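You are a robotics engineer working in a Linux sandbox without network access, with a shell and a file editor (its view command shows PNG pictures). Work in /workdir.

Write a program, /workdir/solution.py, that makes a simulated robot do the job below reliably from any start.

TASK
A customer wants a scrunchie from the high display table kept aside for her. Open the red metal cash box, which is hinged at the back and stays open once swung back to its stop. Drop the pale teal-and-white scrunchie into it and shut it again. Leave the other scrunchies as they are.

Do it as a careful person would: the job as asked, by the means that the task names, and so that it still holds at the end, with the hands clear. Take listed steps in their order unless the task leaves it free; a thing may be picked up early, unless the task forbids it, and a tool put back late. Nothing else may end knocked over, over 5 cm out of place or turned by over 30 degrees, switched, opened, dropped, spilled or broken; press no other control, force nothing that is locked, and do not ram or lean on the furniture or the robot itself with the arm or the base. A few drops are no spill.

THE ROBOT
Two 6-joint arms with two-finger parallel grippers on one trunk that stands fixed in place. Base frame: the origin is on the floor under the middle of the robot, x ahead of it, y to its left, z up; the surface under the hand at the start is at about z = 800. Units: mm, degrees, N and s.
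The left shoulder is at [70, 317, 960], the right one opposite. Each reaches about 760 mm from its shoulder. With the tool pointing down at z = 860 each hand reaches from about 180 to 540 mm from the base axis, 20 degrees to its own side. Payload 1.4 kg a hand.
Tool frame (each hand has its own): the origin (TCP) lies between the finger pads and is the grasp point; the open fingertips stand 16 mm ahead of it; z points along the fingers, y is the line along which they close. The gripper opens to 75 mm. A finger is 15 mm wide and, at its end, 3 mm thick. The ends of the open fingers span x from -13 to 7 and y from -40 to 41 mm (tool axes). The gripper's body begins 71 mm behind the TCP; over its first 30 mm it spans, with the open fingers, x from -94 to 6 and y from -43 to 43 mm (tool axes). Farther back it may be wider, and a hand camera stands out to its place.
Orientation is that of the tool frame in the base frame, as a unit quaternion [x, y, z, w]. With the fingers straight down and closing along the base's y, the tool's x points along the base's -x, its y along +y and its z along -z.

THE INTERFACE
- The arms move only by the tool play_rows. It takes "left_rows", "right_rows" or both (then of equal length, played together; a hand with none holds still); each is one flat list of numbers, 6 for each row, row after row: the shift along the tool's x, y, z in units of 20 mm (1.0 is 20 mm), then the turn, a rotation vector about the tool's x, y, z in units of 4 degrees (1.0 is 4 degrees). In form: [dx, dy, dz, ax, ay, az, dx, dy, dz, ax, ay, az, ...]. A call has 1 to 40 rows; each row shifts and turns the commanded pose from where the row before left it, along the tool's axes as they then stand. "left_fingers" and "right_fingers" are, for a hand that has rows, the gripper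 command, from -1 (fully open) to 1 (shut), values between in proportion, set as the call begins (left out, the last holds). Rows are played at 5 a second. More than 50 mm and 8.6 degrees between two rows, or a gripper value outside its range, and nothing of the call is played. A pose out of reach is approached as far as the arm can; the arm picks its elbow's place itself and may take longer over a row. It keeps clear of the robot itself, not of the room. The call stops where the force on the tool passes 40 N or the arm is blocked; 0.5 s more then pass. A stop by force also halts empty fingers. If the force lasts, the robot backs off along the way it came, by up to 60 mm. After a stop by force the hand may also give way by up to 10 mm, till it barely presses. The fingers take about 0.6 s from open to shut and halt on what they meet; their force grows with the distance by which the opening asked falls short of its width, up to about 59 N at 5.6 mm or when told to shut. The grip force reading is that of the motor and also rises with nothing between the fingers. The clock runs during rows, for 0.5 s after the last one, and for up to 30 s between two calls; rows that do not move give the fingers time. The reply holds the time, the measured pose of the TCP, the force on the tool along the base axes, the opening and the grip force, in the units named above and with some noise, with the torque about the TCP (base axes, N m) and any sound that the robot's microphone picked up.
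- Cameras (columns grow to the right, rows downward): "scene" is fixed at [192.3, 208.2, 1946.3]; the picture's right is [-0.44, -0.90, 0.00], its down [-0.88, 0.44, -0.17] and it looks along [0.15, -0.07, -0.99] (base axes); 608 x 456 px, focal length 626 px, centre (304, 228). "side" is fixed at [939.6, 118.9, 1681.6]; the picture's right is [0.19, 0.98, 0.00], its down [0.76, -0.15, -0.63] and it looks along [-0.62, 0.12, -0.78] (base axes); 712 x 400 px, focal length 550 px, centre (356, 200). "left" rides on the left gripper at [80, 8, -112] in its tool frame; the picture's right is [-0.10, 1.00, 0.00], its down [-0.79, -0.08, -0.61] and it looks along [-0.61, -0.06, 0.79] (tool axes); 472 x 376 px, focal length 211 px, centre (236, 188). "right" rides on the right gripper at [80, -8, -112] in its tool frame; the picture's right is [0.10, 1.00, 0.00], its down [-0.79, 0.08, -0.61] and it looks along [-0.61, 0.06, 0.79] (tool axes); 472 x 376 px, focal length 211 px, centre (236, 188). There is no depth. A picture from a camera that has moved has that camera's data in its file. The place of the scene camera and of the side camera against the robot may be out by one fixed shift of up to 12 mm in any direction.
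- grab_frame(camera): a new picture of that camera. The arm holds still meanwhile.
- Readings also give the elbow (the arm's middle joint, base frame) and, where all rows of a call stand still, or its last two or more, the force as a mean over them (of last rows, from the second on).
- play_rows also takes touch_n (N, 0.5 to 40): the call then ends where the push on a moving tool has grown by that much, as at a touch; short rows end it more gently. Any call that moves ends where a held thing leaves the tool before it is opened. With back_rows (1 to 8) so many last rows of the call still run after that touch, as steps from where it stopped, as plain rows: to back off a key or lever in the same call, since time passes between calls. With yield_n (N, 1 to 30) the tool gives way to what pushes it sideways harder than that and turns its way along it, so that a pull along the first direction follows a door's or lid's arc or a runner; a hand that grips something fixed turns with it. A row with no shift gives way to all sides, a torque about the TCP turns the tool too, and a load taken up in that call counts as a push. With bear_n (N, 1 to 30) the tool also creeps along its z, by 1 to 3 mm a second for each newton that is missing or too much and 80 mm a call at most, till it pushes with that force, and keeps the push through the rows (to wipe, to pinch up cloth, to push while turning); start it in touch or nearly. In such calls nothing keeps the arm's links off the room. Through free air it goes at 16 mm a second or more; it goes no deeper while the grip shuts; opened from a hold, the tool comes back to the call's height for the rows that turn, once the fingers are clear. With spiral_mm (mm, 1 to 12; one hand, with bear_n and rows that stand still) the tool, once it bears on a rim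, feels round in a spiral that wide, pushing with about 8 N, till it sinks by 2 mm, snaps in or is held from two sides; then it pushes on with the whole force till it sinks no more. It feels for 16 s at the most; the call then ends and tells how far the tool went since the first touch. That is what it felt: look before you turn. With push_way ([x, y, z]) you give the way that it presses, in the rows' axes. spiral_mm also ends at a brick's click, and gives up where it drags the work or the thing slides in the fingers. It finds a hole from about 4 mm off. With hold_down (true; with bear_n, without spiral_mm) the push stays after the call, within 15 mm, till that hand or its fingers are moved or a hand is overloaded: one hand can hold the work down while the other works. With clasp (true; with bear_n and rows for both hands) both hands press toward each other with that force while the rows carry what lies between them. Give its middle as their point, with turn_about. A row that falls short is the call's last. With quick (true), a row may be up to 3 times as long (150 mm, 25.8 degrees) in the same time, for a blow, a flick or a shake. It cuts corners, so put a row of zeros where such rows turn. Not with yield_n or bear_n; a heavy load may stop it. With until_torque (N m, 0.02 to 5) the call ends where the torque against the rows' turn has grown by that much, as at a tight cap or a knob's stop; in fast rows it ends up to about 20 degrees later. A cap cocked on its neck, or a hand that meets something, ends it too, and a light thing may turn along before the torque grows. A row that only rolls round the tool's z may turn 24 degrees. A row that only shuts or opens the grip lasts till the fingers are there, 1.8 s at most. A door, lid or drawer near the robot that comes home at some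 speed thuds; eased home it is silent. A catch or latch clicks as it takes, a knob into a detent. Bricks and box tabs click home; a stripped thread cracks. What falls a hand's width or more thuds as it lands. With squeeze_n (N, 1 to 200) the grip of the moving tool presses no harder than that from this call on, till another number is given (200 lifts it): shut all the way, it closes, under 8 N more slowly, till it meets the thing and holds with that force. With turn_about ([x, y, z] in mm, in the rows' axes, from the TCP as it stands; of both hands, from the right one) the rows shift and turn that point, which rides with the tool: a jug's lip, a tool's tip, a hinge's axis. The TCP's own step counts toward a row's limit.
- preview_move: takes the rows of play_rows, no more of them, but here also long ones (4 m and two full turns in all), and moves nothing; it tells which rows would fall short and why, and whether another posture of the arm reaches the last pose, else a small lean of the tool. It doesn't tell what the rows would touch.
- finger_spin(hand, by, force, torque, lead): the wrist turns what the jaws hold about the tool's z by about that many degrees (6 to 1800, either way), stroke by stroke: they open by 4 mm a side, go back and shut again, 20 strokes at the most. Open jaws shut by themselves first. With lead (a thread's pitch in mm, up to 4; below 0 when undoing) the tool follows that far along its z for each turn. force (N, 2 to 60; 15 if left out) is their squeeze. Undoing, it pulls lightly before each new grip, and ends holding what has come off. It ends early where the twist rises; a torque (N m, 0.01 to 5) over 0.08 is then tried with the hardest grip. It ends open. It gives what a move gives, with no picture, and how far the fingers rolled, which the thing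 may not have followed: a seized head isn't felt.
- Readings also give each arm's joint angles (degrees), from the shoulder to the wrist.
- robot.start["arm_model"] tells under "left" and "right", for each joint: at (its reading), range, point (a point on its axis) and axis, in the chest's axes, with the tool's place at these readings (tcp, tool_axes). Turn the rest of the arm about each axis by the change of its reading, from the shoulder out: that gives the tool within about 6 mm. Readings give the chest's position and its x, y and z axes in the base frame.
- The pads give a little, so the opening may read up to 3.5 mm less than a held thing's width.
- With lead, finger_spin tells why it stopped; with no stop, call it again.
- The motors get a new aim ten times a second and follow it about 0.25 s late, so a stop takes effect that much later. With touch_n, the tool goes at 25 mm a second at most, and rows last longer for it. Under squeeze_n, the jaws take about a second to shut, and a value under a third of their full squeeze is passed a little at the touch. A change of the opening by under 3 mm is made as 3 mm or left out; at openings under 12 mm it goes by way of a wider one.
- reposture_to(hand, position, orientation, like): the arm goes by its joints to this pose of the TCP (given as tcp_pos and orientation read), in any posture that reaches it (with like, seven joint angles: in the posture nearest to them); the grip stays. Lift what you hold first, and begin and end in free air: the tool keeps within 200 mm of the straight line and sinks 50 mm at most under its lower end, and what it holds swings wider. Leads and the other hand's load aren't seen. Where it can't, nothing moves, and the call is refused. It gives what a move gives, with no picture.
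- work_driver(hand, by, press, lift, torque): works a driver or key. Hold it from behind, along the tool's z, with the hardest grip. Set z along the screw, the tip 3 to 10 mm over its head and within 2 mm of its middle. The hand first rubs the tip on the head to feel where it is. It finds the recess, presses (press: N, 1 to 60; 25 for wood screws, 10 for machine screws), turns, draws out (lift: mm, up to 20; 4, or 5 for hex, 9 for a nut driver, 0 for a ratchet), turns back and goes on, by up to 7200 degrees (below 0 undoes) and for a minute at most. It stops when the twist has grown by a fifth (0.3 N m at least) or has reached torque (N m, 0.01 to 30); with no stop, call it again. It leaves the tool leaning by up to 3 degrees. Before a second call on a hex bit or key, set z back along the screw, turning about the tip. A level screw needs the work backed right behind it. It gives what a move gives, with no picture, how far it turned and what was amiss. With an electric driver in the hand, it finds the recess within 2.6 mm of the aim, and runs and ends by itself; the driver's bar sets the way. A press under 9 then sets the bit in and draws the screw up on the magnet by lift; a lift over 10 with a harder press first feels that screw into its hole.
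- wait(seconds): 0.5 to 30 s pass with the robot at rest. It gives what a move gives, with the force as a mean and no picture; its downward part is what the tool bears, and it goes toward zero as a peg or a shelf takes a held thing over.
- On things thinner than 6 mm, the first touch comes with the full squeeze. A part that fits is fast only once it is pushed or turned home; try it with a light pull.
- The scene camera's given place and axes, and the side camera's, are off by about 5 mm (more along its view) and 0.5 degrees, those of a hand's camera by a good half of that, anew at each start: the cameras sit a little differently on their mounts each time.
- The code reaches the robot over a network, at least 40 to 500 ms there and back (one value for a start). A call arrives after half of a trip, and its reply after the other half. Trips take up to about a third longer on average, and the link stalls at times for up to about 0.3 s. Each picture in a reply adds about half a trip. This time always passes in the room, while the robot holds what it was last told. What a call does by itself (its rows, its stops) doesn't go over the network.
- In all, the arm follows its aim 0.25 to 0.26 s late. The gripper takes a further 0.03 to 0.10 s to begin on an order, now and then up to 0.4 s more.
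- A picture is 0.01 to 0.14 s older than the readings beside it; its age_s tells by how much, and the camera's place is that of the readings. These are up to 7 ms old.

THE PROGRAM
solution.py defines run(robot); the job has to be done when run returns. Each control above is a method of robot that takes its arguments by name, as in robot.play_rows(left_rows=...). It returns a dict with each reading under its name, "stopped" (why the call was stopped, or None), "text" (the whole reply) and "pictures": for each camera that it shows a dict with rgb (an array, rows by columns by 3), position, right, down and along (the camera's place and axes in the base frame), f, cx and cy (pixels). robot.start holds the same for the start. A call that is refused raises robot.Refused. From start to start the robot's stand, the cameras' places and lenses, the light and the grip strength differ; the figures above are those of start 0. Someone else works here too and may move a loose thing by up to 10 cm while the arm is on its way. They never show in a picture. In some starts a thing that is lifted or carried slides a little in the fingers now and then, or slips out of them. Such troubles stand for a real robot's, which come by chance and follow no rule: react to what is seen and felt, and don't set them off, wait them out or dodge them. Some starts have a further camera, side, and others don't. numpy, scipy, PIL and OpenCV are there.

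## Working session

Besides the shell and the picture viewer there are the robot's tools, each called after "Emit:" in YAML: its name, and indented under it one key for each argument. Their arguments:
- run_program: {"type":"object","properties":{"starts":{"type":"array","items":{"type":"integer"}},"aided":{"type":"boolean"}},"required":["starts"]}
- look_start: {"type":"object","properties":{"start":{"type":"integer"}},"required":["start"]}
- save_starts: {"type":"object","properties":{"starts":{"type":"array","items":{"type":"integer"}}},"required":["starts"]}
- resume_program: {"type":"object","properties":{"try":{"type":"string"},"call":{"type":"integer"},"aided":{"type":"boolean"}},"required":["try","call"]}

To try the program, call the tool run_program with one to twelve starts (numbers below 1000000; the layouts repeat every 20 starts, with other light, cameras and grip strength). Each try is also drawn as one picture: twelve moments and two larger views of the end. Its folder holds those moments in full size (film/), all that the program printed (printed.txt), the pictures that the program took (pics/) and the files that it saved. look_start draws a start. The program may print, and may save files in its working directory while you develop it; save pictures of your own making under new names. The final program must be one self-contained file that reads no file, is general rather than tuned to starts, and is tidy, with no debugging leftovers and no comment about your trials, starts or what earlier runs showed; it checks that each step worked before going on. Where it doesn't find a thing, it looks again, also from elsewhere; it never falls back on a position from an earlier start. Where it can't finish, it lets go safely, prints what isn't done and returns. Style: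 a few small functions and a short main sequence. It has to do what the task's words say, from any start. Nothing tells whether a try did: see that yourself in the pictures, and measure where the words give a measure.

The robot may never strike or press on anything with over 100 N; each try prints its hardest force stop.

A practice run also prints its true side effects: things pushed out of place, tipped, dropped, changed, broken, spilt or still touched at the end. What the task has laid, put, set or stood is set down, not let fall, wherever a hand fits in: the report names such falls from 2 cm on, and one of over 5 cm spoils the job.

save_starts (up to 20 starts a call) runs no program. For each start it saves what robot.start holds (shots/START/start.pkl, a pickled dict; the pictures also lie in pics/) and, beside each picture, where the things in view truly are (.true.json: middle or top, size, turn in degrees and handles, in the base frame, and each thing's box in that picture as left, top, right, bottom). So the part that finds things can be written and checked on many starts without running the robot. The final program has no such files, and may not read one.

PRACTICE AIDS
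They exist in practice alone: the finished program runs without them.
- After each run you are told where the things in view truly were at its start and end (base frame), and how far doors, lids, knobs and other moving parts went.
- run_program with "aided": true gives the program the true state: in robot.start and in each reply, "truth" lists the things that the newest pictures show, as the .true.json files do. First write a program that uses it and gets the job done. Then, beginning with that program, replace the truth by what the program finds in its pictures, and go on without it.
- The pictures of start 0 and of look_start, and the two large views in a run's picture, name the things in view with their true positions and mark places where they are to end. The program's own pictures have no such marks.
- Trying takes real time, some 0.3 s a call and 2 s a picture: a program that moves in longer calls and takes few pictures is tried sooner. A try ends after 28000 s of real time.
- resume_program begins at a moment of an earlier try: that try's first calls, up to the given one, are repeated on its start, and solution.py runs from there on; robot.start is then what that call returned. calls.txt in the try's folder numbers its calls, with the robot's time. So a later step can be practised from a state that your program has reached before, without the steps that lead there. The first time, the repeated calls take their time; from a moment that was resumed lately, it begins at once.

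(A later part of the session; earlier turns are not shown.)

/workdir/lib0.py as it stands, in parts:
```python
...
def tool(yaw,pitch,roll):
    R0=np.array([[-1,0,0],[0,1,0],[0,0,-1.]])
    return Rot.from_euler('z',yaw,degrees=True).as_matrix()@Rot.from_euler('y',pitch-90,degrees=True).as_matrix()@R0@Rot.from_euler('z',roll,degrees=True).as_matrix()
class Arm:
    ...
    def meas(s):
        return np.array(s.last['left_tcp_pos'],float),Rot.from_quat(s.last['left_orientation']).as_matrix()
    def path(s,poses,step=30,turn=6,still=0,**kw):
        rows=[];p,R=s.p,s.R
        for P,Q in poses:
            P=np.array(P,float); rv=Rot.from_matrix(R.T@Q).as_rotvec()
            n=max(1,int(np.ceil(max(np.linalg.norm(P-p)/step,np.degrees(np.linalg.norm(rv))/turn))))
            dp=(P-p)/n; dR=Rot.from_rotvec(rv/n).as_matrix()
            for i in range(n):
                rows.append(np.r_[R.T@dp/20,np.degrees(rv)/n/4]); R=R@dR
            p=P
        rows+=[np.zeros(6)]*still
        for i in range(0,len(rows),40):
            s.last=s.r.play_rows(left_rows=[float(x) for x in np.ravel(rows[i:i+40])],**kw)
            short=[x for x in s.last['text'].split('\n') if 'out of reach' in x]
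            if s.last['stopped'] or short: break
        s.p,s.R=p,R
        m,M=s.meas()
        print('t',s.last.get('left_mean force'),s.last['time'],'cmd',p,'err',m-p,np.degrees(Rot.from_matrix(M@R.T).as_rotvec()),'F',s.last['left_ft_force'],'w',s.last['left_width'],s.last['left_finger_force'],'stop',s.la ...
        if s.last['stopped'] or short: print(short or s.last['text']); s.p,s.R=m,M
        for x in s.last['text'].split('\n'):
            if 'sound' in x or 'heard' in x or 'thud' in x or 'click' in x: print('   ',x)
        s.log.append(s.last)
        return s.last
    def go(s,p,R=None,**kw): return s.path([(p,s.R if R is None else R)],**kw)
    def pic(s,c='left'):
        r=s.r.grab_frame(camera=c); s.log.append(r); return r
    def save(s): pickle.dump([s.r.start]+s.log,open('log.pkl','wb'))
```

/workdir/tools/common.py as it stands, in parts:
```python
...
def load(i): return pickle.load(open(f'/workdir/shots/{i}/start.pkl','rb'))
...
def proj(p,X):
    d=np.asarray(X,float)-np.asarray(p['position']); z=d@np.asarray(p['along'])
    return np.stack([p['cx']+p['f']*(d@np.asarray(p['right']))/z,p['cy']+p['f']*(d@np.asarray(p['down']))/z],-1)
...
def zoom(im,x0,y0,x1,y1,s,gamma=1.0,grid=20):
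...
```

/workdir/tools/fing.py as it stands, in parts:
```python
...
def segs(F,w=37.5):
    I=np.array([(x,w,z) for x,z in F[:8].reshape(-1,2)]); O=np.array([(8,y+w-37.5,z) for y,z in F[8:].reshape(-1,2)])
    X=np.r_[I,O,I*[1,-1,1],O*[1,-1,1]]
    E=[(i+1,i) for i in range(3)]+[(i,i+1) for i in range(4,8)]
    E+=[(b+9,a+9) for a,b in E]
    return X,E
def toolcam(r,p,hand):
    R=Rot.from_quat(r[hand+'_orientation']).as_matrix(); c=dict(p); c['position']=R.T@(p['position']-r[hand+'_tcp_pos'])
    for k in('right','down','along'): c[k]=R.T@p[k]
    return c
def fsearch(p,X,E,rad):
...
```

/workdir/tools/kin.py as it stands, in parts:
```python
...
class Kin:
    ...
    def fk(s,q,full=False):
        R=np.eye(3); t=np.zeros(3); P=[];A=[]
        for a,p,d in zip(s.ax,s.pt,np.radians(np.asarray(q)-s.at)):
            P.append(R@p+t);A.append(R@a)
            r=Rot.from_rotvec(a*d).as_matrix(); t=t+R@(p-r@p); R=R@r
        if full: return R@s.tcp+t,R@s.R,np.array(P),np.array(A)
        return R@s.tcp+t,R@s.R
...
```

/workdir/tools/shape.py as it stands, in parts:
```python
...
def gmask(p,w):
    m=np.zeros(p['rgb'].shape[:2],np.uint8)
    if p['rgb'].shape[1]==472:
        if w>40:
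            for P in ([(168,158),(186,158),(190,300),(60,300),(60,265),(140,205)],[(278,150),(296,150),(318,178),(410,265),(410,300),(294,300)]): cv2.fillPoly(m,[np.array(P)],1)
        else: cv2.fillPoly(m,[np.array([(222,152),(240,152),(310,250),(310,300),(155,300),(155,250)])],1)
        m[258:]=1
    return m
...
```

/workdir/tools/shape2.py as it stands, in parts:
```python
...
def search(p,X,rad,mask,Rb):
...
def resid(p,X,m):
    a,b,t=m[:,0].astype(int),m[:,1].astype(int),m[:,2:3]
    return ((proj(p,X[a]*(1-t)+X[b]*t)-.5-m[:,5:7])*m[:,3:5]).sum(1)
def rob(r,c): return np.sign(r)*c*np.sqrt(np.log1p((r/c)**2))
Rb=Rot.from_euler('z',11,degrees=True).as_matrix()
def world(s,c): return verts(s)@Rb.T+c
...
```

View /workdir/view/a.png

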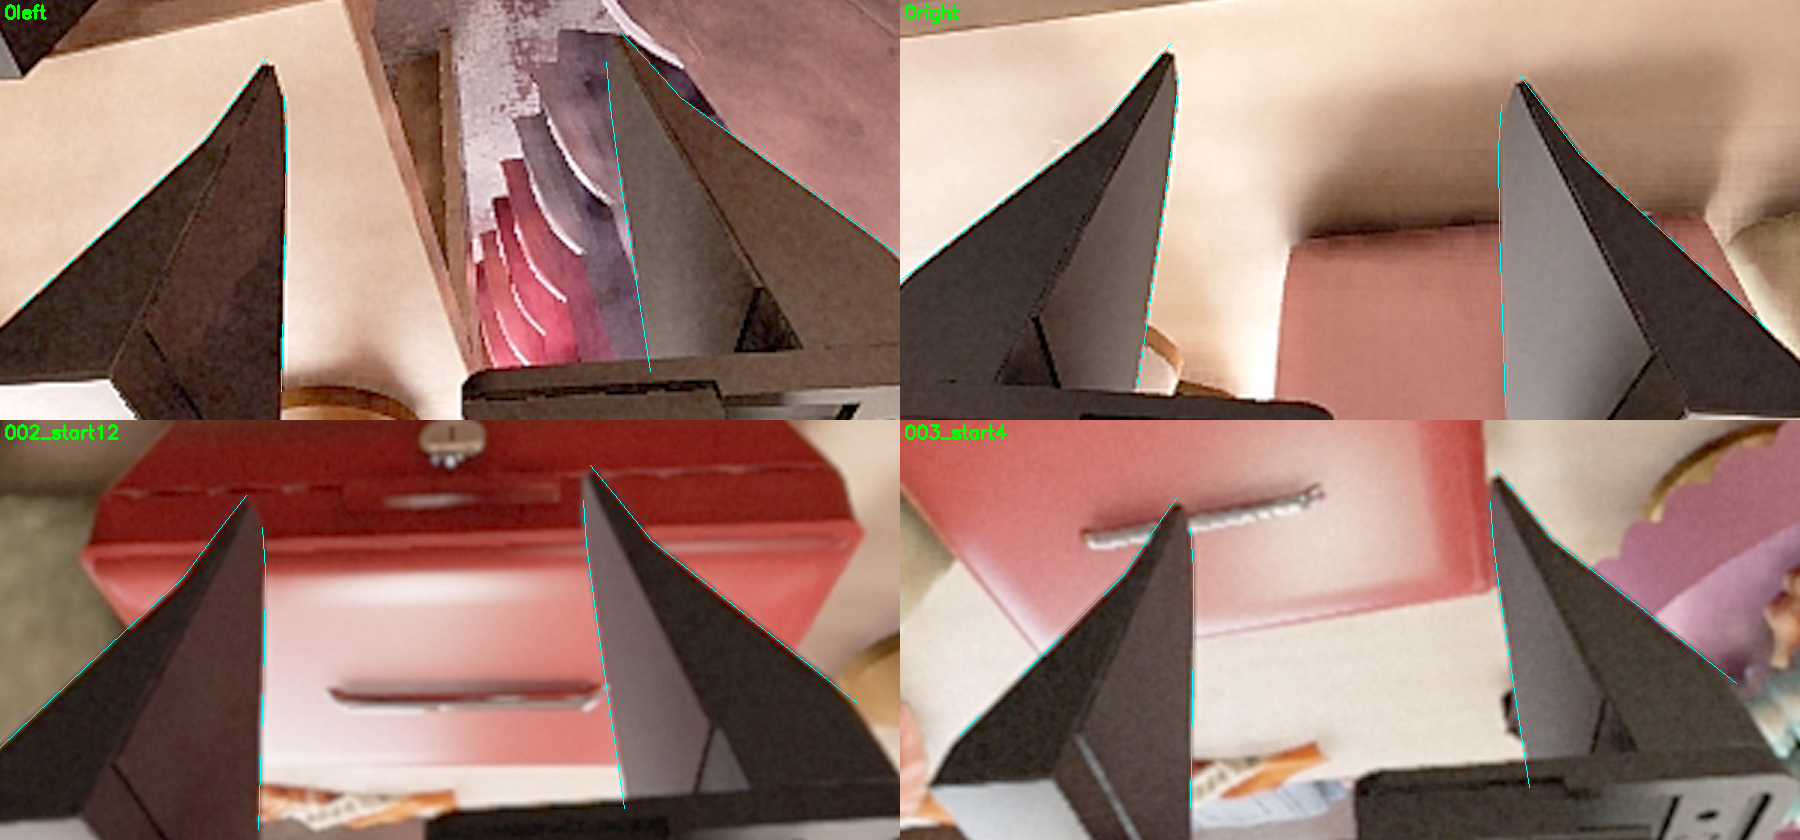

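```bash
cd /workdir/tools; cat > an.py <<'E'
from fing import *
from kin import Kin
import sys
np.set_printoptions(precision=1)
S,_=pickle.load(open('../view/shape.pkl','rb'))
FX,FE=segs(np.array([-1.7, 15.6, -9.7, 9.3, -20.9, -5.8, -41.2, -37.5, 38.4, 14.5, 41.2, 0.1, 43.8, -14.5, 53.0, -36.3, 60.0, -53.2]))
def views(run):
    L=pickle.load(open(glob.glob(f'../runs/{run}*/log.pkl')[0],'rb')); V=[]
    for r in L[1:]:
        if 'left_tcp_pos' in r: last=r
        elif 'left' in r['pictures']: V.append((last,r['pictures']['left']))
    return L,V
L,V=views('002'); L4,V4=views('004'); k=Kin(L[0]); c=np.array([457,243,800.])
def true(v,x):
    q=np.array(v['left_joint angles'])[k.idx]; p,R=k.fk(q); p2,R2=k.fk(q+x[:6])
    return v['left_tcp_pos']+p2-p+x[12:15], R2@R.T@Rot.from_quat(v['left_orientation']).as_matrix()
def cam(v,p,x):
    t=adj(toolcam(v,p,'left'),x[6:12]); P,R=true(v,x); t['position']=P+R@t['position']
    for a in('right','down','along'): t[a]=R@t[a]
    return t
use=V[:5]+V4[:2]; x=np.r_[-1,-.8,1,-1.7,-2.4,.4,-1.3,3.6,3.5,0,0,0,-2,0,0]; sig=np.r_[[2]*6,[3]*3,[.3]*3,[5]*3]; X=world(S,c)
for rad in(6,4,3,3):
    M=[search(cam(v,p,x),X,rad,gmask(p,75),Rb) for v,p in use]; Fm=[fsearch(adj(toolcam(v,p,'left'),x[6:12]),FX,FE,rad) for v,p in use]
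    x=least_squares(lambda x:np.concatenate([rob(resid(cam(v,p,x),X,m),.7) for (v,p),m in zip(use,M)]+[rob(resid(adj(toolcam(v,p,'left'),x[6:12]),FX,m),.7)/2 for (v,p),m in zip(use,Fm)]+[x/sig]),x).x
print(x,[round(np.median(abs(resid(cam(v,p,x),X,m))),2) for (v,p),m in zip(use,M)])
for v,p in V4:
    P,R=true(v,x); print('tip',Rb.T@(P+R@[3,-37.5,16]-c),'read',Rb.T@(v['left_tcp_pos']+Rot.from_quat(v['left_orientation']).as_matrix()@[3,-37.5,16]-c))
ims=[]
for v,p in V4[1:4]:
    q=cam(v,p,x); im=zoom(p['rgb'],150,110,230,200,8,.6,0)
    def line(A,col): cv2.polylines(im,[np.int32((proj(q,np.array(A)@Rb.T+c)-.5-[150,110])*8)],False,col,1)
    line([(-83,35,59),(-89.5,35,59),(-89.5,-35,59),(-83,-35,59)],(0,255,0)); line([(-83,35,66),(-89.5,35,66),(-89.5,-35,66),(-83,-35,66)],(0,255,255)); line([(-83.2,60,53),(-83.2,-60,53)],(255,255,0))
    ims.append(im)
save('../view/a.png',np.hstack(ims))
E
python3 an.py
```

```text
[-0.8 -0.3  0.3 -1.9 -2.7  0.5 -1.3  3.5  3.9 -0.2  0.  -0.  -6.4  4.8  0.8] [np.float64(0.28), np.float64(0.2), np.float64(0.15), np.float64(0.24), np.float64(0.24), np.float64(0.26), np.float64(0.17)]
tip [-123.3   42.4   78.8] read [-121.4   44.1   75.8]
tip [-100.9   19.7   50.5] read [-98.7  21.   47.4]
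tip [-86.7  22.8  45.3] read [-84.9  23.9  42. ]
tip [-83.4  20.7  70.1] read [-82.2  21.7  67.3]
tip [-77.5  21.1  77.2] read [-76.7  22.   74.6]
tip [-66.7  22.1  90. ] read [-66.   22.8  87.4]
tip [ 14.5  21.8 177.1] read [ 14.3  20.9 173.7]
```

View /workdir/view/a.png

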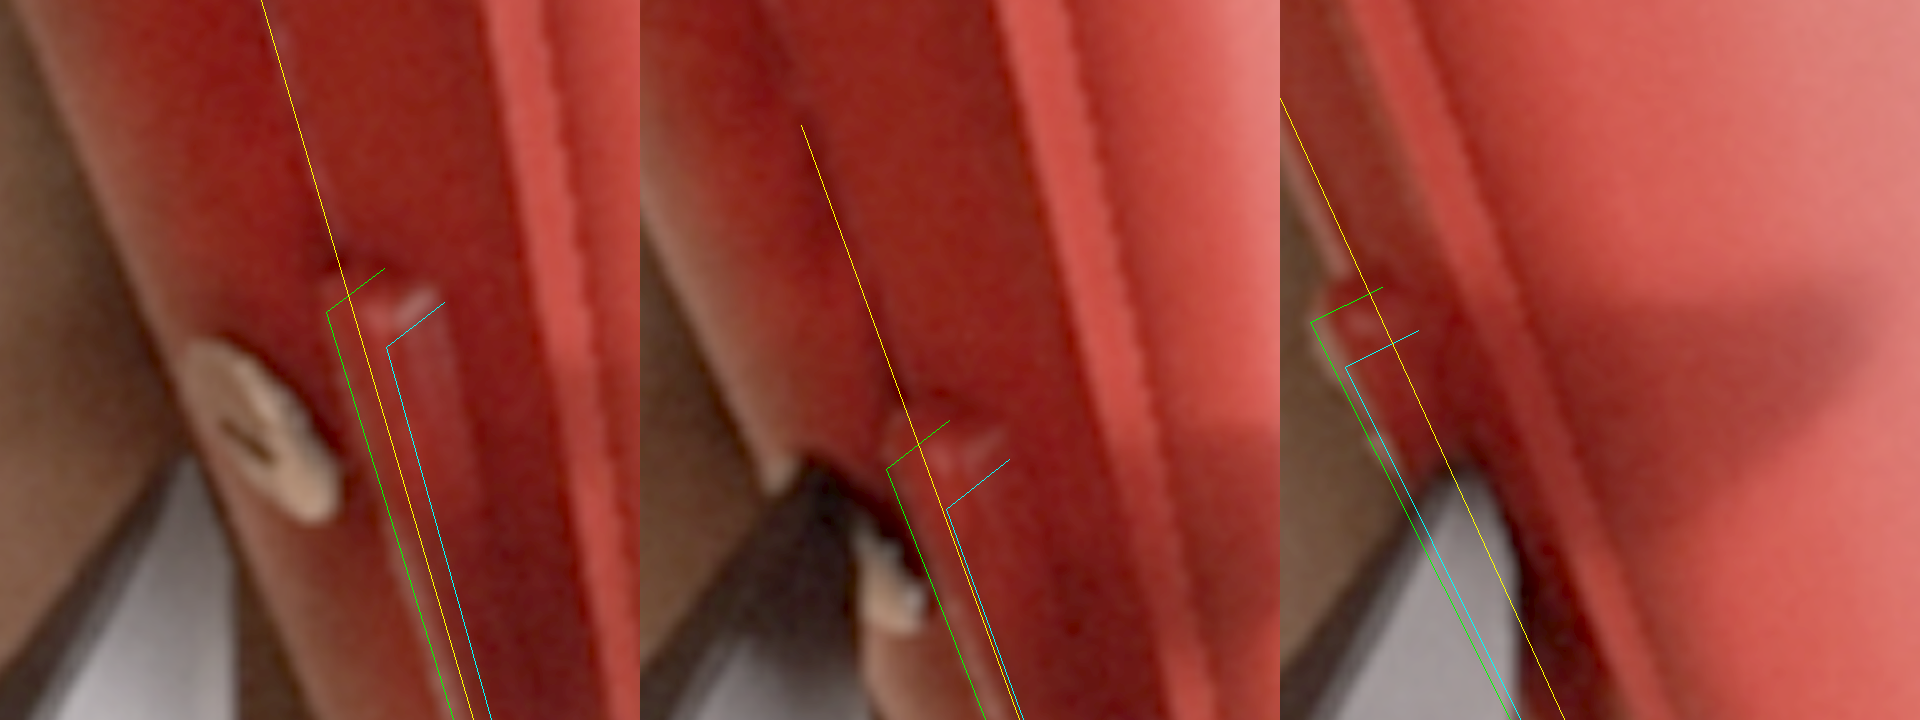

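```bash
cd /workdir; cat > head.py <<'E'
def setup(robot):
    global a,B,P,lid,show,tip
    a=Arm(robot)
    b=[t for t in robot.start['truth'] if t['name']=='cash box'][0]
    c=np.array(b['centre']);c[2]=800
    d=np.array([np.cos(np.radians(11)),np.sin(np.radians(11)),0]); l=np.array([-d[1],d[0],0])
    def B(x,y,z): return c+d*(x+2)+l*(y+1)+[0,0,z-3]
    def P(x,y,z,phi,w=75):
        R=tool(11,phi,90)@Rot.from_euler('y',-12,degrees=True).as_matrix()
        return B(x,y,z)-R@[3,-w/2,16],R
    def lid(th,s,phi,w=75,y=22,u=167.5):
        t,f=np.radians(th),np.radians(phi)
        return P(84.5-u*np.cos(t)+s*np.cos(f),y,54+u*np.sin(t)-s*np.sin(f),phi,w)
    def tip():
        m,M=a.meas(); v=m+M@[3,-a.last['left_width']/2,16]-B(0,0,0); return np.array([v@d,v@l,v[2]])
    def show(cams=('left','side')):
        for cam in cams: r=a.pic(cam)
        print('   TIP',tip(),[(t['centre'],t.get('yaw'),t.get('tilt'),t.get('now')) for t in r['truth'] if 'cash' in t['name']])
E
cat > body.py <<'E'
def run(robot):
    setup(robot)
    a.go([210,470,1050],tool(10,80,0))
    a.go(*P(-130,60,150,55))
    a.go(*P(-125,45,70,45),still=2)
    a.go(*P(-100,24,44,40),still=3)
    for x in(-82,-78,-74,-70): a.go(*P(x,24,44,40),step=4,still=3); show(('left',))
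    for z in(50,56,62,68,74): a.go(*P(-72,24,z,40),step=3,still=3); show()
    a.go(*P(-72,24,76,56),step=4,turn=2,still=3); show()
    a.path([lid(15,20,60)],step=4,turn=2,still=3); show()
    a.path([lid(20,25,60)],step=6,turn=2,still=3); show()
    a.path([lid(t,30,60) for t in(30,40,50,60)],step=12,turn=2,still=3); show()
    a.save()
E
sed -i "s/print('t',s.last.get('left_mean force'),s.last\['time'\],'cmd',p,'err',m-p,np.degrees(Rot.from_matrix(M@R.T).as_rotvec()),'F',s.last\['left_ft_force'\]/print('t',s.last['time'],'err',m-p,'F',s.last.get('left_mean force',s.last['left_ft_force'])/; s/,list(s.last.get('pictures',{})))/)/" lib0.py
cat lib0.py head.py body.py > solution.py
```

```text
(no output)
```

Emit:
run_program:
  starts: [12]
  aided: true

```text
start 12: the program ran to its end; ended at 40 s after 39 calls; force stops 0; side effects: none; picture: runs/006_start12/film.png
truly, at the start (base frame, mm): scrunchie middle [497.0, 473.0, 971.0], turned -10.0 degrees; cash box middle [457.0, 243.0, 826.0], turned -79.0 degrees; shoe riser middle [515.0, -407.0, 828.0], turned 100.0 degrees; sneaker middle [516.0, -412.0, 904.0], turned 94.0 degrees; zip pouch middle [503.0, -165.0, 857.0], turned 100.0 degrees; sneaker middle [656.0, -400.0, 848.0], turned 92.0 degrees; scrunchie middle [458.0, 502.0, 943.0], turned -110.0 degrees; sweater on a hanger middle [156.0, 942.0, 941.0], turned 86.0 degrees; scrunchie middle [489.0, 601.0, 943.0], turned -160.0 degrees; sweater on a hanger middle [111.0, 945.0, 941.0], turned 86.0 degrees; quilted handbag middle [484.0, 25.0, 880.0], turned 100.0 degrees; visor middle [689.0, -121.0, 836.0], turned 96.0 degrees; woven shoulder bag middle [436.0, 11.0, 1072.0], turned 100.0 degrees; pedestal tray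 middle [521.0, 534.0, 873.0], turned 100.0 degrees; scrunchie middle [526.0, 563.0, 971.0], turned -60.0 degrees; buckle sandal middle [766.0, -423.0, 834.0], turned 112.0 degrees
truly, at the end (base frame, mm): scrunchie middle [497.0, 473.0, 971.0], turned -10.0 degrees; cash box middle [458.0, 243.0, 827.0], turned -79.0 degrees; cash box lid middle [455.0, 243.0, 876.0], turned to -0.0 degrees (shut 0.0, open 105.0); shoe riser middle [515.0, -407.0, 828.0], turned 100.0 degrees; sneaker middle [516.0, -412.0, 904.0], turned 94.0 degrees; zip pouch middle [503.0, -165.0, 857.0], turned 100.0 degrees; scrunchie middle [558.0, 469.0, 943.0], turned 100.0 degrees; scrunchie middle [458.0, 502.0, 943.0], turned -110.0 degrees; woven shoulder bag middle [436.0, 11.0, 1072.0], turned 100.0 degrees; quilted handbag middle [484.0, 25.0, 880.0], turned 100.0 degrees; sneaker middle [656.0, -400.0, 848.0], turned 92.0 degrees; pedestal tray middle [521.0, 534.0, 873.0], turned 100.0 degrees; scrunchie middle [526.0, 563.0, 971.0], turned -60.0 degrees; scrunchie middle [585.0, 565.0, 943.0], turned 150.0 degrees; sunglasses middle [633.0, 490.0, 826.0], turned 82.0 degrees; scrunchie middle [489.0, 601.0, 943.0], turned -160.0 degrees
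truly, parts that move: cash box lid turns from 0 (shut) to 105 (open) degrees: -0 at the start, -0 to -0 on the way, -0 at the end
5.1 0.2 stop None
t 9.4 err [ 1.4 -0.9  2.2] F [0.34, 0.9, 2.51] w 75.1 0.1 stop None
t 11.7 err [-4.8  1.8 -3.4] F [-3.75, 0.18, 0.49] w 75.1 0.1 stop None
   TIP [-86.9  26.7  40.7] [([457.0, 243.0, 826.0], -79.0, 0, None), ([455.0, 243.0, 876.0], None, None, -0.0)]
t 13.4 err [-5.5  0.7 -3.7] F [-4.36, 0.52, 1.02] w 75.1 0.0 stop None
   TIP [-83.7  25.7  40.4] [([457.0, 243.0, 826.0], -79.0, 0, None), ([455.0, 243.0, 876.0], None, None, -0.0)]
t 15.3 err [-7.4 -0.3 -3.7] F [-6.01, -0.02, 1.35] w 75.1 0.0 stop None
   TIP [-81.9  25.1  40.4] [([457.0, 243.0, 827.0], -79.0, 0, None), ([455.0, 243.0, 876.0], None, None, -0.0)]
t 17.0 err [-9.4 -0.6 -7.8] F [-6.42, 0.21, 0.32] w 75.1 0.0 stop None
   TIP [-80.6  25.3  36.6] [([457.0, 243.0, 827.0], -79.0, 0, None), ([455.0, 243.0, 876.0], None, None, -0.0)]
t 19.1 err [ -7.7  -0.3 -10.9] F [-0.93, -0.56, -4.01] w 75.1 0.1 stop None
   TIP [-81.   25.4  39.5] [([457.0, 243.0, 827.0], -79.0, 0, None), ([455.0, 243.0, 876.0], None, None, -0.0)]
t 21.1 err [ -8.4   0.6 -10.9] F [-1.82, -0.85, -4.05] w 75.1 0.1 stop None
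   TIP [-81.6  26.5  45.5] [([457.0, 243.0, 827.0], -79.0, 0, None), ([455.0, 243.0, 876.0], None, None, -0.0)]
t 23.3 err [ -9.1   1.  -12. ] F [-1.29, -0.84, -4.8] w 75.1 0.1 stop None
   TIP [-82.4  27.1  50.5] [([457.0, 243.0, 827.0], -79.0, 0, None), ([455.0, 243.0, 876.0], None, None, -0.0)]
t 25.4 err [-10.7   1.4 -15.8] F [-0.81, -0.09, -5.27] w 75.1 0.1 stop None
   TIP [-84.5  28.1  52.9] [([457.0, 243.0, 827.0], -79.0, 0, None), ([455.0, 243.0, 876.0], None, None, 0.0)]
t 27.5 err [-13.8   2.4 -18.7] F [-1.52, -0.26, -5.22] w 75.1 0.1 stop None
   TIP [-87.8  30.   56.2] [([457.0, 243.0, 827.0], -79.0, 0, None), ([455.0, 243.0, 876.0], None, None, -0.0)]
t 31.0 err [-6.2 -0.3 -3.2] F [-4.54, 0.04, -0.44] w 75.1 0.0 stop None
   TIP [-78.8  24.9  73.2] [([458.0, 243.0, 827.0], -79.0, 0, None), ([455.0, 243.0, 876.0], None, None, -0.0)]
t 33.1 err [-10.5   0.5  -5.8] F [-5.65, 0.39, -1.64] w 75.1 0.2 stop None
   TIP [-78.7  24.6  75.1] [([458.0, 243.0, 827.0], -79.0, 0, None), ([455.0, 243.0, 876.0], None, None, -0.0)]
t 35.2 err [-15.3  -0.1 -10.3] F [-6.41, -0.61, -1.53] w 75.1 0.1 stop None
   TIP [-77.3  25.   80.8] [([458.0, 243.0, 827.0], -79.0, 0, None), ([455.0, 243.0, 876.0], None, None, -0.0)]
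t 39.3 err [-1.1 -0.7  1.8] F [-5.61, 0.15, -2.84] w 75.1 0.1 stop None
   TIP [ 14.7  21.2 174.7] [([458.0, 243.0, 827.0], -79.0, 0, None), ([455.0, 243.0, 876.0], None, None, -0.0)]
```

```bash
cd /workdir; cat > body.py <<'E'
def run(robot):
    setup(robot)
    a.go([210,470,1050],tool(10,80,0))
    a.go(*P(-130,60,150,55))
    a.go(*P(-125,45,70,40),still=2)
    a.go(*P(-100,24,50,35),still=3)
    a.go(*P(-76,24,52,35),step=4,still=3); show(('left',))
    p,R=a.p,a.R; W=p+R@[-44,0,-240]; ax=B(0,1,0)-B(0,0,0)
    for k in range(1,11):
        D=Rot.from_rotvec(-ax*np.radians(1.7*k)).as_matrix()
        a.go(W+D@(p-W),D@R,step=3,still=2); show(); print(a.last['left_moment'],a.last['left_joint angles'])
    a.save()
E
cat lib0.py head.py body.py > solution.py
```

```text
(no output)
```

Emit:
run_program:
  starts: [12]
  aided: true

```text
start 12: the program ran to its end; ended at 33 s after 36 calls; force stops 0; side effects: float box lid is still touched; picture: runs/007_start12/film.png
truly, at the start (base frame, mm): scrunchie middle [497.0, 473.0, 971.0], turned -10.0 degrees; cash box middle [457.0, 243.0, 826.0], turned -79.0 degrees; shoe riser middle [515.0, -407.0, 828.0], turned 100.0 degrees; sneaker middle [516.0, -412.0, 904.0], turned 94.0 degrees; zip pouch middle [503.0, -165.0, 857.0], turned 100.0 degrees; sneaker middle [656.0, -400.0, 848.0], turned 92.0 degrees; scrunchie middle [458.0, 502.0, 943.0], turned -110.0 degrees; sweater on a hanger middle [156.0, 942.0, 941.0], turned 86.0 degrees; scrunchie middle [489.0, 601.0, 943.0], turned -160.0 degrees; sweater on a hanger middle [111.0, 945.0, 941.0], turned 86.0 degrees; quilted handbag middle [484.0, 25.0, 880.0], turned 100.0 degrees; visor middle [689.0, -121.0, 836.0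], turned 96.0 degrees; woven shoulder bag middle [436.0, 11.0, 1072.0], turned 100.0 degrees; pedestal tray middle [521.0, 534.0, 873.0], turned 100.0 degrees; scrunchie middle [526.0, 563.0, 971.0], turned -60.0 degrees; buckle sandal middle [766.0, -423.0, 834.0], turned 112.0 degrees
truly, at the end (base frame, mm): scrunchie middle [497.0, 473.0, 971.0], turned -10.0 degrees; cash box middle [474.0, 250.0, 835.0], turned -83.0 degrees; cash box lid middle [478.0, 251.0, 885.0], turned to 0.0 degrees (shut 0.0, open 105.0); shoe riser middle [515.0, -407.0, 828.0], turned 100.0 degrees; sneaker middle [516.0, -412.0, 904.0], turned 94.0 degrees; zip pouch middle [503.0, -165.0, 857.0], turned 100.0 degrees; scrunchie middle [458.0, 502.0, 943.0], turned -110.0 degrees; quilted handbag middle [484.0, 25.0, 880.0], turned 100.0 degrees; scrunchie middle [558.0, 469.0, 943.0], turned 100.0 degrees; woven shoulder bag middle [436.0, 11.0, 1072.0], turned 100.0 degrees; sneaker middle [656.0, -400.0, 848.0], turned 92.0 degrees; pedestal tray middle [521.0, 534.0, 873.0], turned 100.0 degrees; scrunchie middle [526.0, 563.0, 971.0], turned -60.0 degrees; visor middle [689.0, -121.0, 836.0], turned 96.0 degrees; scrunchie middle [489.0, 601.0, 943.0], turned -160.0 degrees; scrunchie middle [585.0, 565.0, 943.0], turned 150.0 degrees
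truly, parts that move: cash box lid turns from 0 (shut) to 105 (open) degrees: -0 at the start, -0 to 0.1 on the way, 0 at the end
   0.3 -11.4] F [-3.25, -0.32, 0.11] w 75.1 0.1 stop None
   TIP [-81.8  26.5  46.6] [([457.0, 243.0, 827.0], -79.0, 0, None), ([455.0, 243.0, 876.0], None, None, -0.0)]
[-0.03, 0.03, 0.06] [23.0, -8.5, 0.0, 162.0, -26.6, 105.9, -70.6]
t 16.1 err [-13.   -0.6 -17.6] F [-2.01, -2.95, -1.35] w 75.1 0.0 stop None
   TIP [-81.7  26.7  46.6] [([457.0, 243.0, 827.0], -79.0, 0, None), ([455.0, 243.0, 876.0], None, None, -0.0)]
[-0.07, 0.08, 0.05] [22.8, -8.5, 0.0, 162.0, -26.6, 105.6, -71.2]
t 18.2 err [-16.5  -0.3 -24. ] F [-3.7, -2.13, 1.3] w 75.1 0.0 stop None
   TIP [-81.2  28.1  46.4] [([457.0, 243.0, 827.0], -79.0, 0, None), ([455.0, 243.0, 876.0], None, None, -0.0)]
[-0.05, 0.3, 0.04] [22.7, -8.4, 0.0, 162.1, -26.9, 105.7, -72.1]
t 20.3 err [-16.1   0.5 -25.1] F [-4.6, -1.19, 2.22] w 75.1 0.1 stop None
   TIP [-76.   28.9  51.4] [([462.0, 244.0, 827.0], -80.0, 0, None), ([460.0, 244.0, 876.0], None, None, -0.0)]
[-0.04, 0.25, 0.0] [22.4, -8.3, 0.0, 162.2, -28.6, 106.1, -72.9]
t 22.4 err [-18.1   1.3 -30.7] F [-2.53, -1.51, -0.81] w 75.1 0.5 stop None
   TIP [-74.2  30.4  52.2] [([464.0, 245.0, 827.0], -81.0, 0, None), ([462.0, 245.0, 876.0], None, None, 0.0)]
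[0.05, 0.2, 0.06] [22.1, -8.1, 0.0, 162.3, -29.4, 106.0, -73.7]
t 24.5 err [-20.7   1.5 -37. ] F [-2.28, -1.83, -1.13] w 75.1 0.3 stop None
   TIP [-73.2  31.3  52.3] [([465.0, 246.0, 827.0], -81.0, 0, None), ([463.0, 245.0, 877.0], None, None, 0.0)]
[0.03, 0.18, 0.09] [21.9, -7.9, 0.0, 162.6, -30.2, 105.8, -74.3]
t 26.7 err [-21.2   3.  -40.3] F [-2.28, -0.98, -2.09] w 75.1 0.3 stop None
   TIP [-69.7  33.2  55.6] [([467.0, 247.0, 828.0], -82.0, 1, None), ([466.0, 247.0, 878.0], None, None, 0.1)]
[-0.01, 0.16, 0.03] [21.9, -7.6, 0.0, 162.7, -31.4, 106.8, -75.1]
t 28.8 err [-22.1   4.3 -43.7] F [-0.45, -1.98, -5.91] w 75.1 0.5 stop None
   TIP [-66.8  34.9  58.8] [([469.0, 248.0, 829.0], -82.0, 2, None), ([468.0, 248.0, 879.0], None, None, 0.1)]
[0.0, 0.15, 0.09] [21.6, -7.7, 0.0, 162.9, -32.6, 106.9, -76.1]
t 30.8 err [-20.8   5.8 -43.5] F [-2.2, -1.2, -3.68] w 75.1 0.0 stop None
   TIP [-61.3  36.3  65.5] [([472.0, 249.0, 832.0], -83.0, 4, None), ([474.0, 250.0, 882.0], None, None, 0.1)]
[0.04, 0.15, 0.12] [21.4, -7.6, 0.0, 163.0, -34.6, 107.7, -77.2]
t 32.9 err [-20.1   6.1 -44.5] F [-3.16, -0.52, -2.82] w 75.1 0.2 stop None
   TIP [-57.   36.8  71.3] [([474.0, 250.0, 835.0], -83.0, 7, None), ([478.0, 251.0, 885.0], None, None, 0.0)]
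[0.03, 0.19, 0.06] [21.3, -7.6, 0.0, 163.1, -36.3, 108.2, -78.4]
```

```bash
cd /workdir; cat > body.py <<'E'
def run(robot):
    setup(robot)
    def H(th,phi,dn=0):
        R=tool(11,phi,90); t=np.radians(th); u,n=84.5,40+dn
        return B(84.5-u*np.cos(t)+n*np.sin(t),10,54+u*np.sin(t)+n*np.cos(t))-R@[3,0,9],R
    a.go([210,470,1050],tool(10,80,0))
    a.go(*H(0,70,70),left_fingers=0)
    a.go(*H(0,70,20),still=2)
    a.go(*H(0,70),step=5,still=3); show()
    a.go(*H(0,70),still=5,left_fingers=1); show()
    for th in(5,10,15,20,30,40,50,60):
        a.go(*H(th,70+th*.1),step=3,still=2); show(); print(a.last['left_moment'])
    a.go(a.p,still=8,left_fingers=0.3); show()
    a.go(a.p+[0,0,60],still=3); show()
    a.save()
E
cat lib0.py head.py body.py > solution.py
```

```text
(no output)
```

Emit:
run_program:
  starts: [12]
  aided: true

```text
start 12: the program ran to its end; ended at 37 s after 39 calls; force stops 0; side effects: none; picture: runs/008_start12/film.png
truly, at the start (base frame, mm): scrunchie middle [497.0, 473.0, 971.0], turned -10.0 degrees; cash box middle [457.0, 243.0, 826.0], turned -79.0 degrees; shoe riser middle [515.0, -407.0, 828.0], turned 100.0 degrees; sneaker middle [516.0, -412.0, 904.0], turned 94.0 degrees; zip pouch middle [503.0, -165.0, 857.0], turned 100.0 degrees; sneaker middle [656.0, -400.0, 848.0], turned 92.0 degrees; scrunchie middle [458.0, 502.0, 943.0], turned -110.0 degrees; sweater on a hanger middle [156.0, 942.0, 941.0], turned 86.0 degrees; scrunchie middle [489.0, 601.0, 943.0], turned -160.0 degrees; sweater on a hanger middle [111.0, 945.0, 941.0], turned 86.0 degrees; quilted handbag middle [484.0, 25.0, 880.0], turned 100.0 degrees; visor middle [689.0, -121.0, 836.0], turned 96.0 degrees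; woven shoulder bag middle [436.0, 11.0, 1072.0], turned 100.0 degrees; pedestal tray middle [521.0, 534.0, 873.0], turned 100.0 degrees; scrunchie middle [526.0, 563.0, 971.0], turned -60.0 degrees; buckle sandal middle [766.0, -423.0, 834.0], turned 112.0 degrees
truly, at the end (base frame, mm): scrunchie middle [497.0, 473.0, 971.0], turned -10.0 degrees; cash box middle [458.0, 243.0, 827.0], turned -79.0 degrees; cash box lid middle [455.0, 243.0, 876.0], turned to -0.0 degrees (shut 0.0, open 105.0); shoe riser middle [515.0, -407.0, 828.0], turned 100.0 degrees; sneaker middle [516.0, -412.0, 904.0], turned 94.0 degrees; zip pouch middle [503.0, -165.0, 857.0], turned 100.0 degrees; scrunchie middle [558.0, 469.0, 943.0], turned 100.0 degrees; scrunchie middle [458.0, 502.0, 943.0], turned -110.0 degrees; woven shoulder bag middle [436.0, 11.0, 1072.0], turned 100.0 degrees; quilted handbag middle [484.0, 25.0, 880.0], turned 100.0 degrees; sneaker middle [656.0, -400.0, 848.0], turned 92.0 degrees; pedestal tray middle [521.0, 534.0, 873.0], turned 100.0 degrees; scrunchie middle [526.0, 563.0, 971.0], turned -60.0 degrees; scrunchie middle [585.0, 565.0, 943.0], turned 150.0 degrees; sunglasses middle [633.0, 490.0, 826.0], turned 82.0 degrees; visor middle [689.0, -121.0, 836.0], turned 96.0 degrees
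truly, parts that move: cash box lid turns from 0 (shut) to 105 (open) degrees: -0 at the start, -0 to -0 on the way, -0 at the end
op None
t 5.9 err [-4.1  0.9 -1.6] F [-7.1, 2.6, -2.4] w 38.1 0.0 stop None
t 7.4 err [ 1.  -0.6  5.6] F [0.24, 0.07, 1.91] w 38.1 0.2 stop None
t 9.4 err [ 0.4 -1.1  5.4] F [0.22, 0.17, 2.86] w 38.1 0.1 stop None
   TIP [-15.2   8.6  86.3] [([457.0, 243.0, 827.0], -79.0, 0, None), ([455.0, 243.0, 876.0], None, None, -0.0)]
t 11.9 err [-1.3 -1.9  6.2] F [-0.83, -0.1, 2.09] w 0.0 41.7 stop None
   TIP [ 0.7  8.2 93.6] [([458.0, 243.0, 827.0], -79.0, 0, None), ([455.0, 243.0, 876.0], None, None, -0.0)]
t 14.1 err [-2.2 -1.9 -0.3] F [-5.07, 1.01, -0.92] w 0.0 41.6 stop None
   TIP [ 3.7  8.5 94.3] [([458.0, 243.0, 827.0], -79.0, 0, None), ([455.0, 243.0, 876.0], None, None, -0.0)]
[-0.03, -0.05, 0.02]
t 16.2 err [-2.  -1.6  1. ] F [-5.78, 1.8, -1.72] w 0.0 41.4 stop None
   TIP [  8.3   8.7 102.5] [([458.0, 243.0, 827.0], -79.0, 0, None), ([455.0, 243.0, 876.0], None, None, -0.0)]
[0.01, -0.06, 0.02]
t 18.4 err [-2.1 -0.5  1. ] F [-5.4, 1.19, -1.42] w 0.0 42.1 stop None
   TIP [ 13.3   9.9 108.8] [([458.0, 243.0, 827.0], -79.0, 0, None), ([455.0, 243.0, 876.0], None, None, -0.0)]
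[-0.04, -0.07, 0.05]
t 20.5 err [-2.  -0.9  1.6] F [-6.12, 1.07, -1.74] w 0.0 42.0 stop None
   TIP [ 18.9   9.5 115.4] [([458.0, 243.0, 827.0], -79.0, 0, None), ([455.0, 243.0, 876.0], None, None, -0.0)]
[-0.01, -0.07, 0.08]
t 23.2 err [-1.3  0.3  2.2] F [-5.6, 0.44, -1.82] w 0.0 42.0 stop None
   TIP [ 32.3  10.5 126.4] [([458.0, 243.0, 827.0], -79.0, 0, None), ([455.0, 243.0, 876.0], None, None, -0.0)]
[0.02, -0.07, 0.04]
t 25.9 err [-1.2  0.7  1.7] F [-6.8, 0.73, -1.91] w 0.0 42.0 stop None
   TIP [ 46.4  10.9 133.9] [([458.0, 243.0, 827.0], -79.0, 0, None), ([455.0, 243.0, 876.0], None, None, -0.0)]
[0.0, -0.05, 0.03]
t 28.6 err [-0.5 -0.4  2.9] F [-6.28, 0.94, -2.0] w 0.0 41.6 stop None
   TIP [ 62.2   9.7 140.6] [([458.0, 243.0, 827.0], -79.0, 0, None), ([455.0, 243.0, 876.0], None, None, -0.0)]
[-0.01, -0.03, 0.06]
t 31.3 err [-1.9  0.   2.6] F [-8.38, 0.82, -2.86] w 0.0 41.4 stop None
   TIP [ 76.9  10.3 143. ] [([458.0, 243.0, 827.0], -79.0, 0, None), ([455.0, 243.0, 876.0], None, None, -0.0)]
[0.02, -0.08, 0.03]
t 34.9 err [-1.7  0.3  2.4] F [-5.99, 0.6, -2.11] w 25.9 0.0 stop None
   TIP [ 64.5  10.7 139.6] [([458.0, 243.0, 827.0], -79.0, 0, None), ([455.0, 243.0, 876.0], None, None, -0.0)]
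t 36.9 err [-2.1  1.3  4.2] F [-8.11, 1.12, -3.78] w 25.9 0.1 stop None
   TIP [ 64.3  11.7 201.4] [([458.0, 243.0, 827.0], -79.0, 0, None), ([455.0, 243.0, 876.0], None, None, -0.0)]
```

```bash
cd /workdir && ls && cat lib0.py && cat head.py && cat body.py && ls tools runs
```

```text
body.py
head.py
lib0.py
pics
runs
shots
solution.py
start0
tools
view
import numpy as np, pickle, time
from scipy.spatial.transform import Rotation as Rot, Slerp
np.set_printoptions(precision=1,suppress=True,linewidth=200)
def tool(yaw,pitch,roll):
    R0=np.array([[-1,0,0],[0,1,0],[0,0,-1.]])
    return Rot.from_euler('z',yaw,degrees=True).as_matrix()@Rot.from_euler('y',pitch-90,degrees=True).as_matrix()@R0@Rot.from_euler('z',roll,degrees=True).as_matrix()
class Arm:
    def __init__(s,robot):
        s.r=robot; s.last=robot.start; s.p,s.R=s.meas(); s.log=[]
    def meas(s):
        return np.array(s.last['left_tcp_pos'],float),Rot.from_quat(s.last['left_orientation']).as_matrix()
    def path(s,poses,step=30,turn=6,still=0,**kw):
        rows=[];p,R=s.p,s.R
        for P,Q in poses:
            P=np.array(P,float); rv=Rot.from_matrix(R.T@Q).as_rotvec()
            n=max(1,int(np.ceil(max(np.linalg.norm(P-p)/step,np.degrees(np.linalg.norm(rv))/turn))))
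            dp=(P-p)/n; dR=Rot.from_rotvec(rv/n).as_matrix()
            for i in range(n):
                rows.append(np.r_[R.T@dp/20,np.degrees(rv)/n/4]); R=R@dR
            p=P
        rows+=[np.zeros(6)]*still
        for i in range(0,len(rows),40):
            s.last=s.r.play_rows(left_rows=[float(x) for x in np.ravel(rows[i:i+40])],**kw)
            short=[x for x in s.last['text'].split('\n') if 'out of reach' in x]
            if s.last['stopped'] or short: break
        s.p,s.R=p,R
        m,M=s.meas()
        print('t',s.last['time'],'err',m-p,'F',s.last.get('left_mean force',s.last['left_ft_force']),'w',s.last['left_width'],s.last['left_finger_force'],'stop',s.last['stopped'])
        if s.last['stopped'] or short: print(short or s.last['text']); s.p,s.R=m,M
        for x in s.last['text'].split('\n'):
            if 'sound' in x or 'heard' in x or 'thud' in x or 'click' in x: print('   ',x)
        s.log.append(s.last)
        return s.last
    def go(s,p,R=None,**kw): return s.path([(p,s.R if R is None else R)],**kw)
    def pic(s,c='left'):
        r=s.r.grab_frame(camera=c); s.log.append(r); return r
    def save(s): pickle.dump([s.r.start]+s.log,open('log.pkl','wb'))
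def setup(robot):
    global a,B,P,lid,show,tip
    a=Arm(robot)
    b=[t for t in robot.start['truth'] if t['name']=='cash box'][0]
    c=np.array(b['centre']);c[2]=800
    d=np.array([np.cos(np.radians(11)),np.sin(np.radians(11)),0]); l=np.array([-d[1],d[0],0])
    def B(x,y,z): return c+d*(x+2)+l*(y+1)+[0,0,z-3]
    def P(x,y,z,phi,w=75):
        R=tool(11,phi,90)@Rot.from_euler('y',-12,degrees=True).as_matrix()
        return B(x,y,z)-R@[3,-w/2,16],R
    def lid(th,s,phi,w=75,y=22,u=167.5):
        t,f=np.radians(th),np.radians(phi)
        return P(84.5-u*np.cos(t)+s*np.cos(f),y,54+u*np.sin(t)-s*np.sin(f),phi,w)
    def tip():
        m,M=a.meas(); v=m+M@[3,-a.last['left_width']/2,16]-B(0,0,0); return np.array([v@d,v@l,v[2]])
    def show(cams=('left','side')):
        for cam in cams: r=a.pic(cam)
        print('   TIP',tip(),[(t['centre'],t.get('yaw'),t.get('tilt'),t.get('now')) for t in r['truth'] if 'cash' in t['name']])
def run(robot):
    setup(robot)
    def H(th,phi,dn=0):
        R=tool(11,phi,90); t=np.radians(th); u,n=84.5,40+dn
        return B(84.5-u*np.cos(t)+n*np.sin(t),10,54+u*np.sin(t)+n*np.cos(t))-R@[3,0,9],R
    a.go([210,470,1050],tool(10,80,0))
    a.go(*H(0,70,70),left_fingers=0)
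    a.go(*H(0,70,20),still=2)
    a.go(*H(0,70),step=5,still=3); show()
    a.go(*H(0,70),still=5,left_fingers=1); show()
    for th in(5,10,15,20,30,40,50,60):
        a.go(*H(th,70+th*.1),step=3,still=2); show(); print(a.last['left_moment'])
    a.go(a.p,still=8,left_fingers=0.3); show()
    a.go(a.p+[0,0,60],still=3); show()
    a.save()
runs:
002_start12
003_start4
004_start12
006_start12
007_start12
008_start12

tools:
an.py
ba.py
common.py
fing.py
g.py
jo.py
jo2.py
kin.py
mont.py
shape.py
shape2.py
steps.py
sum.py
```

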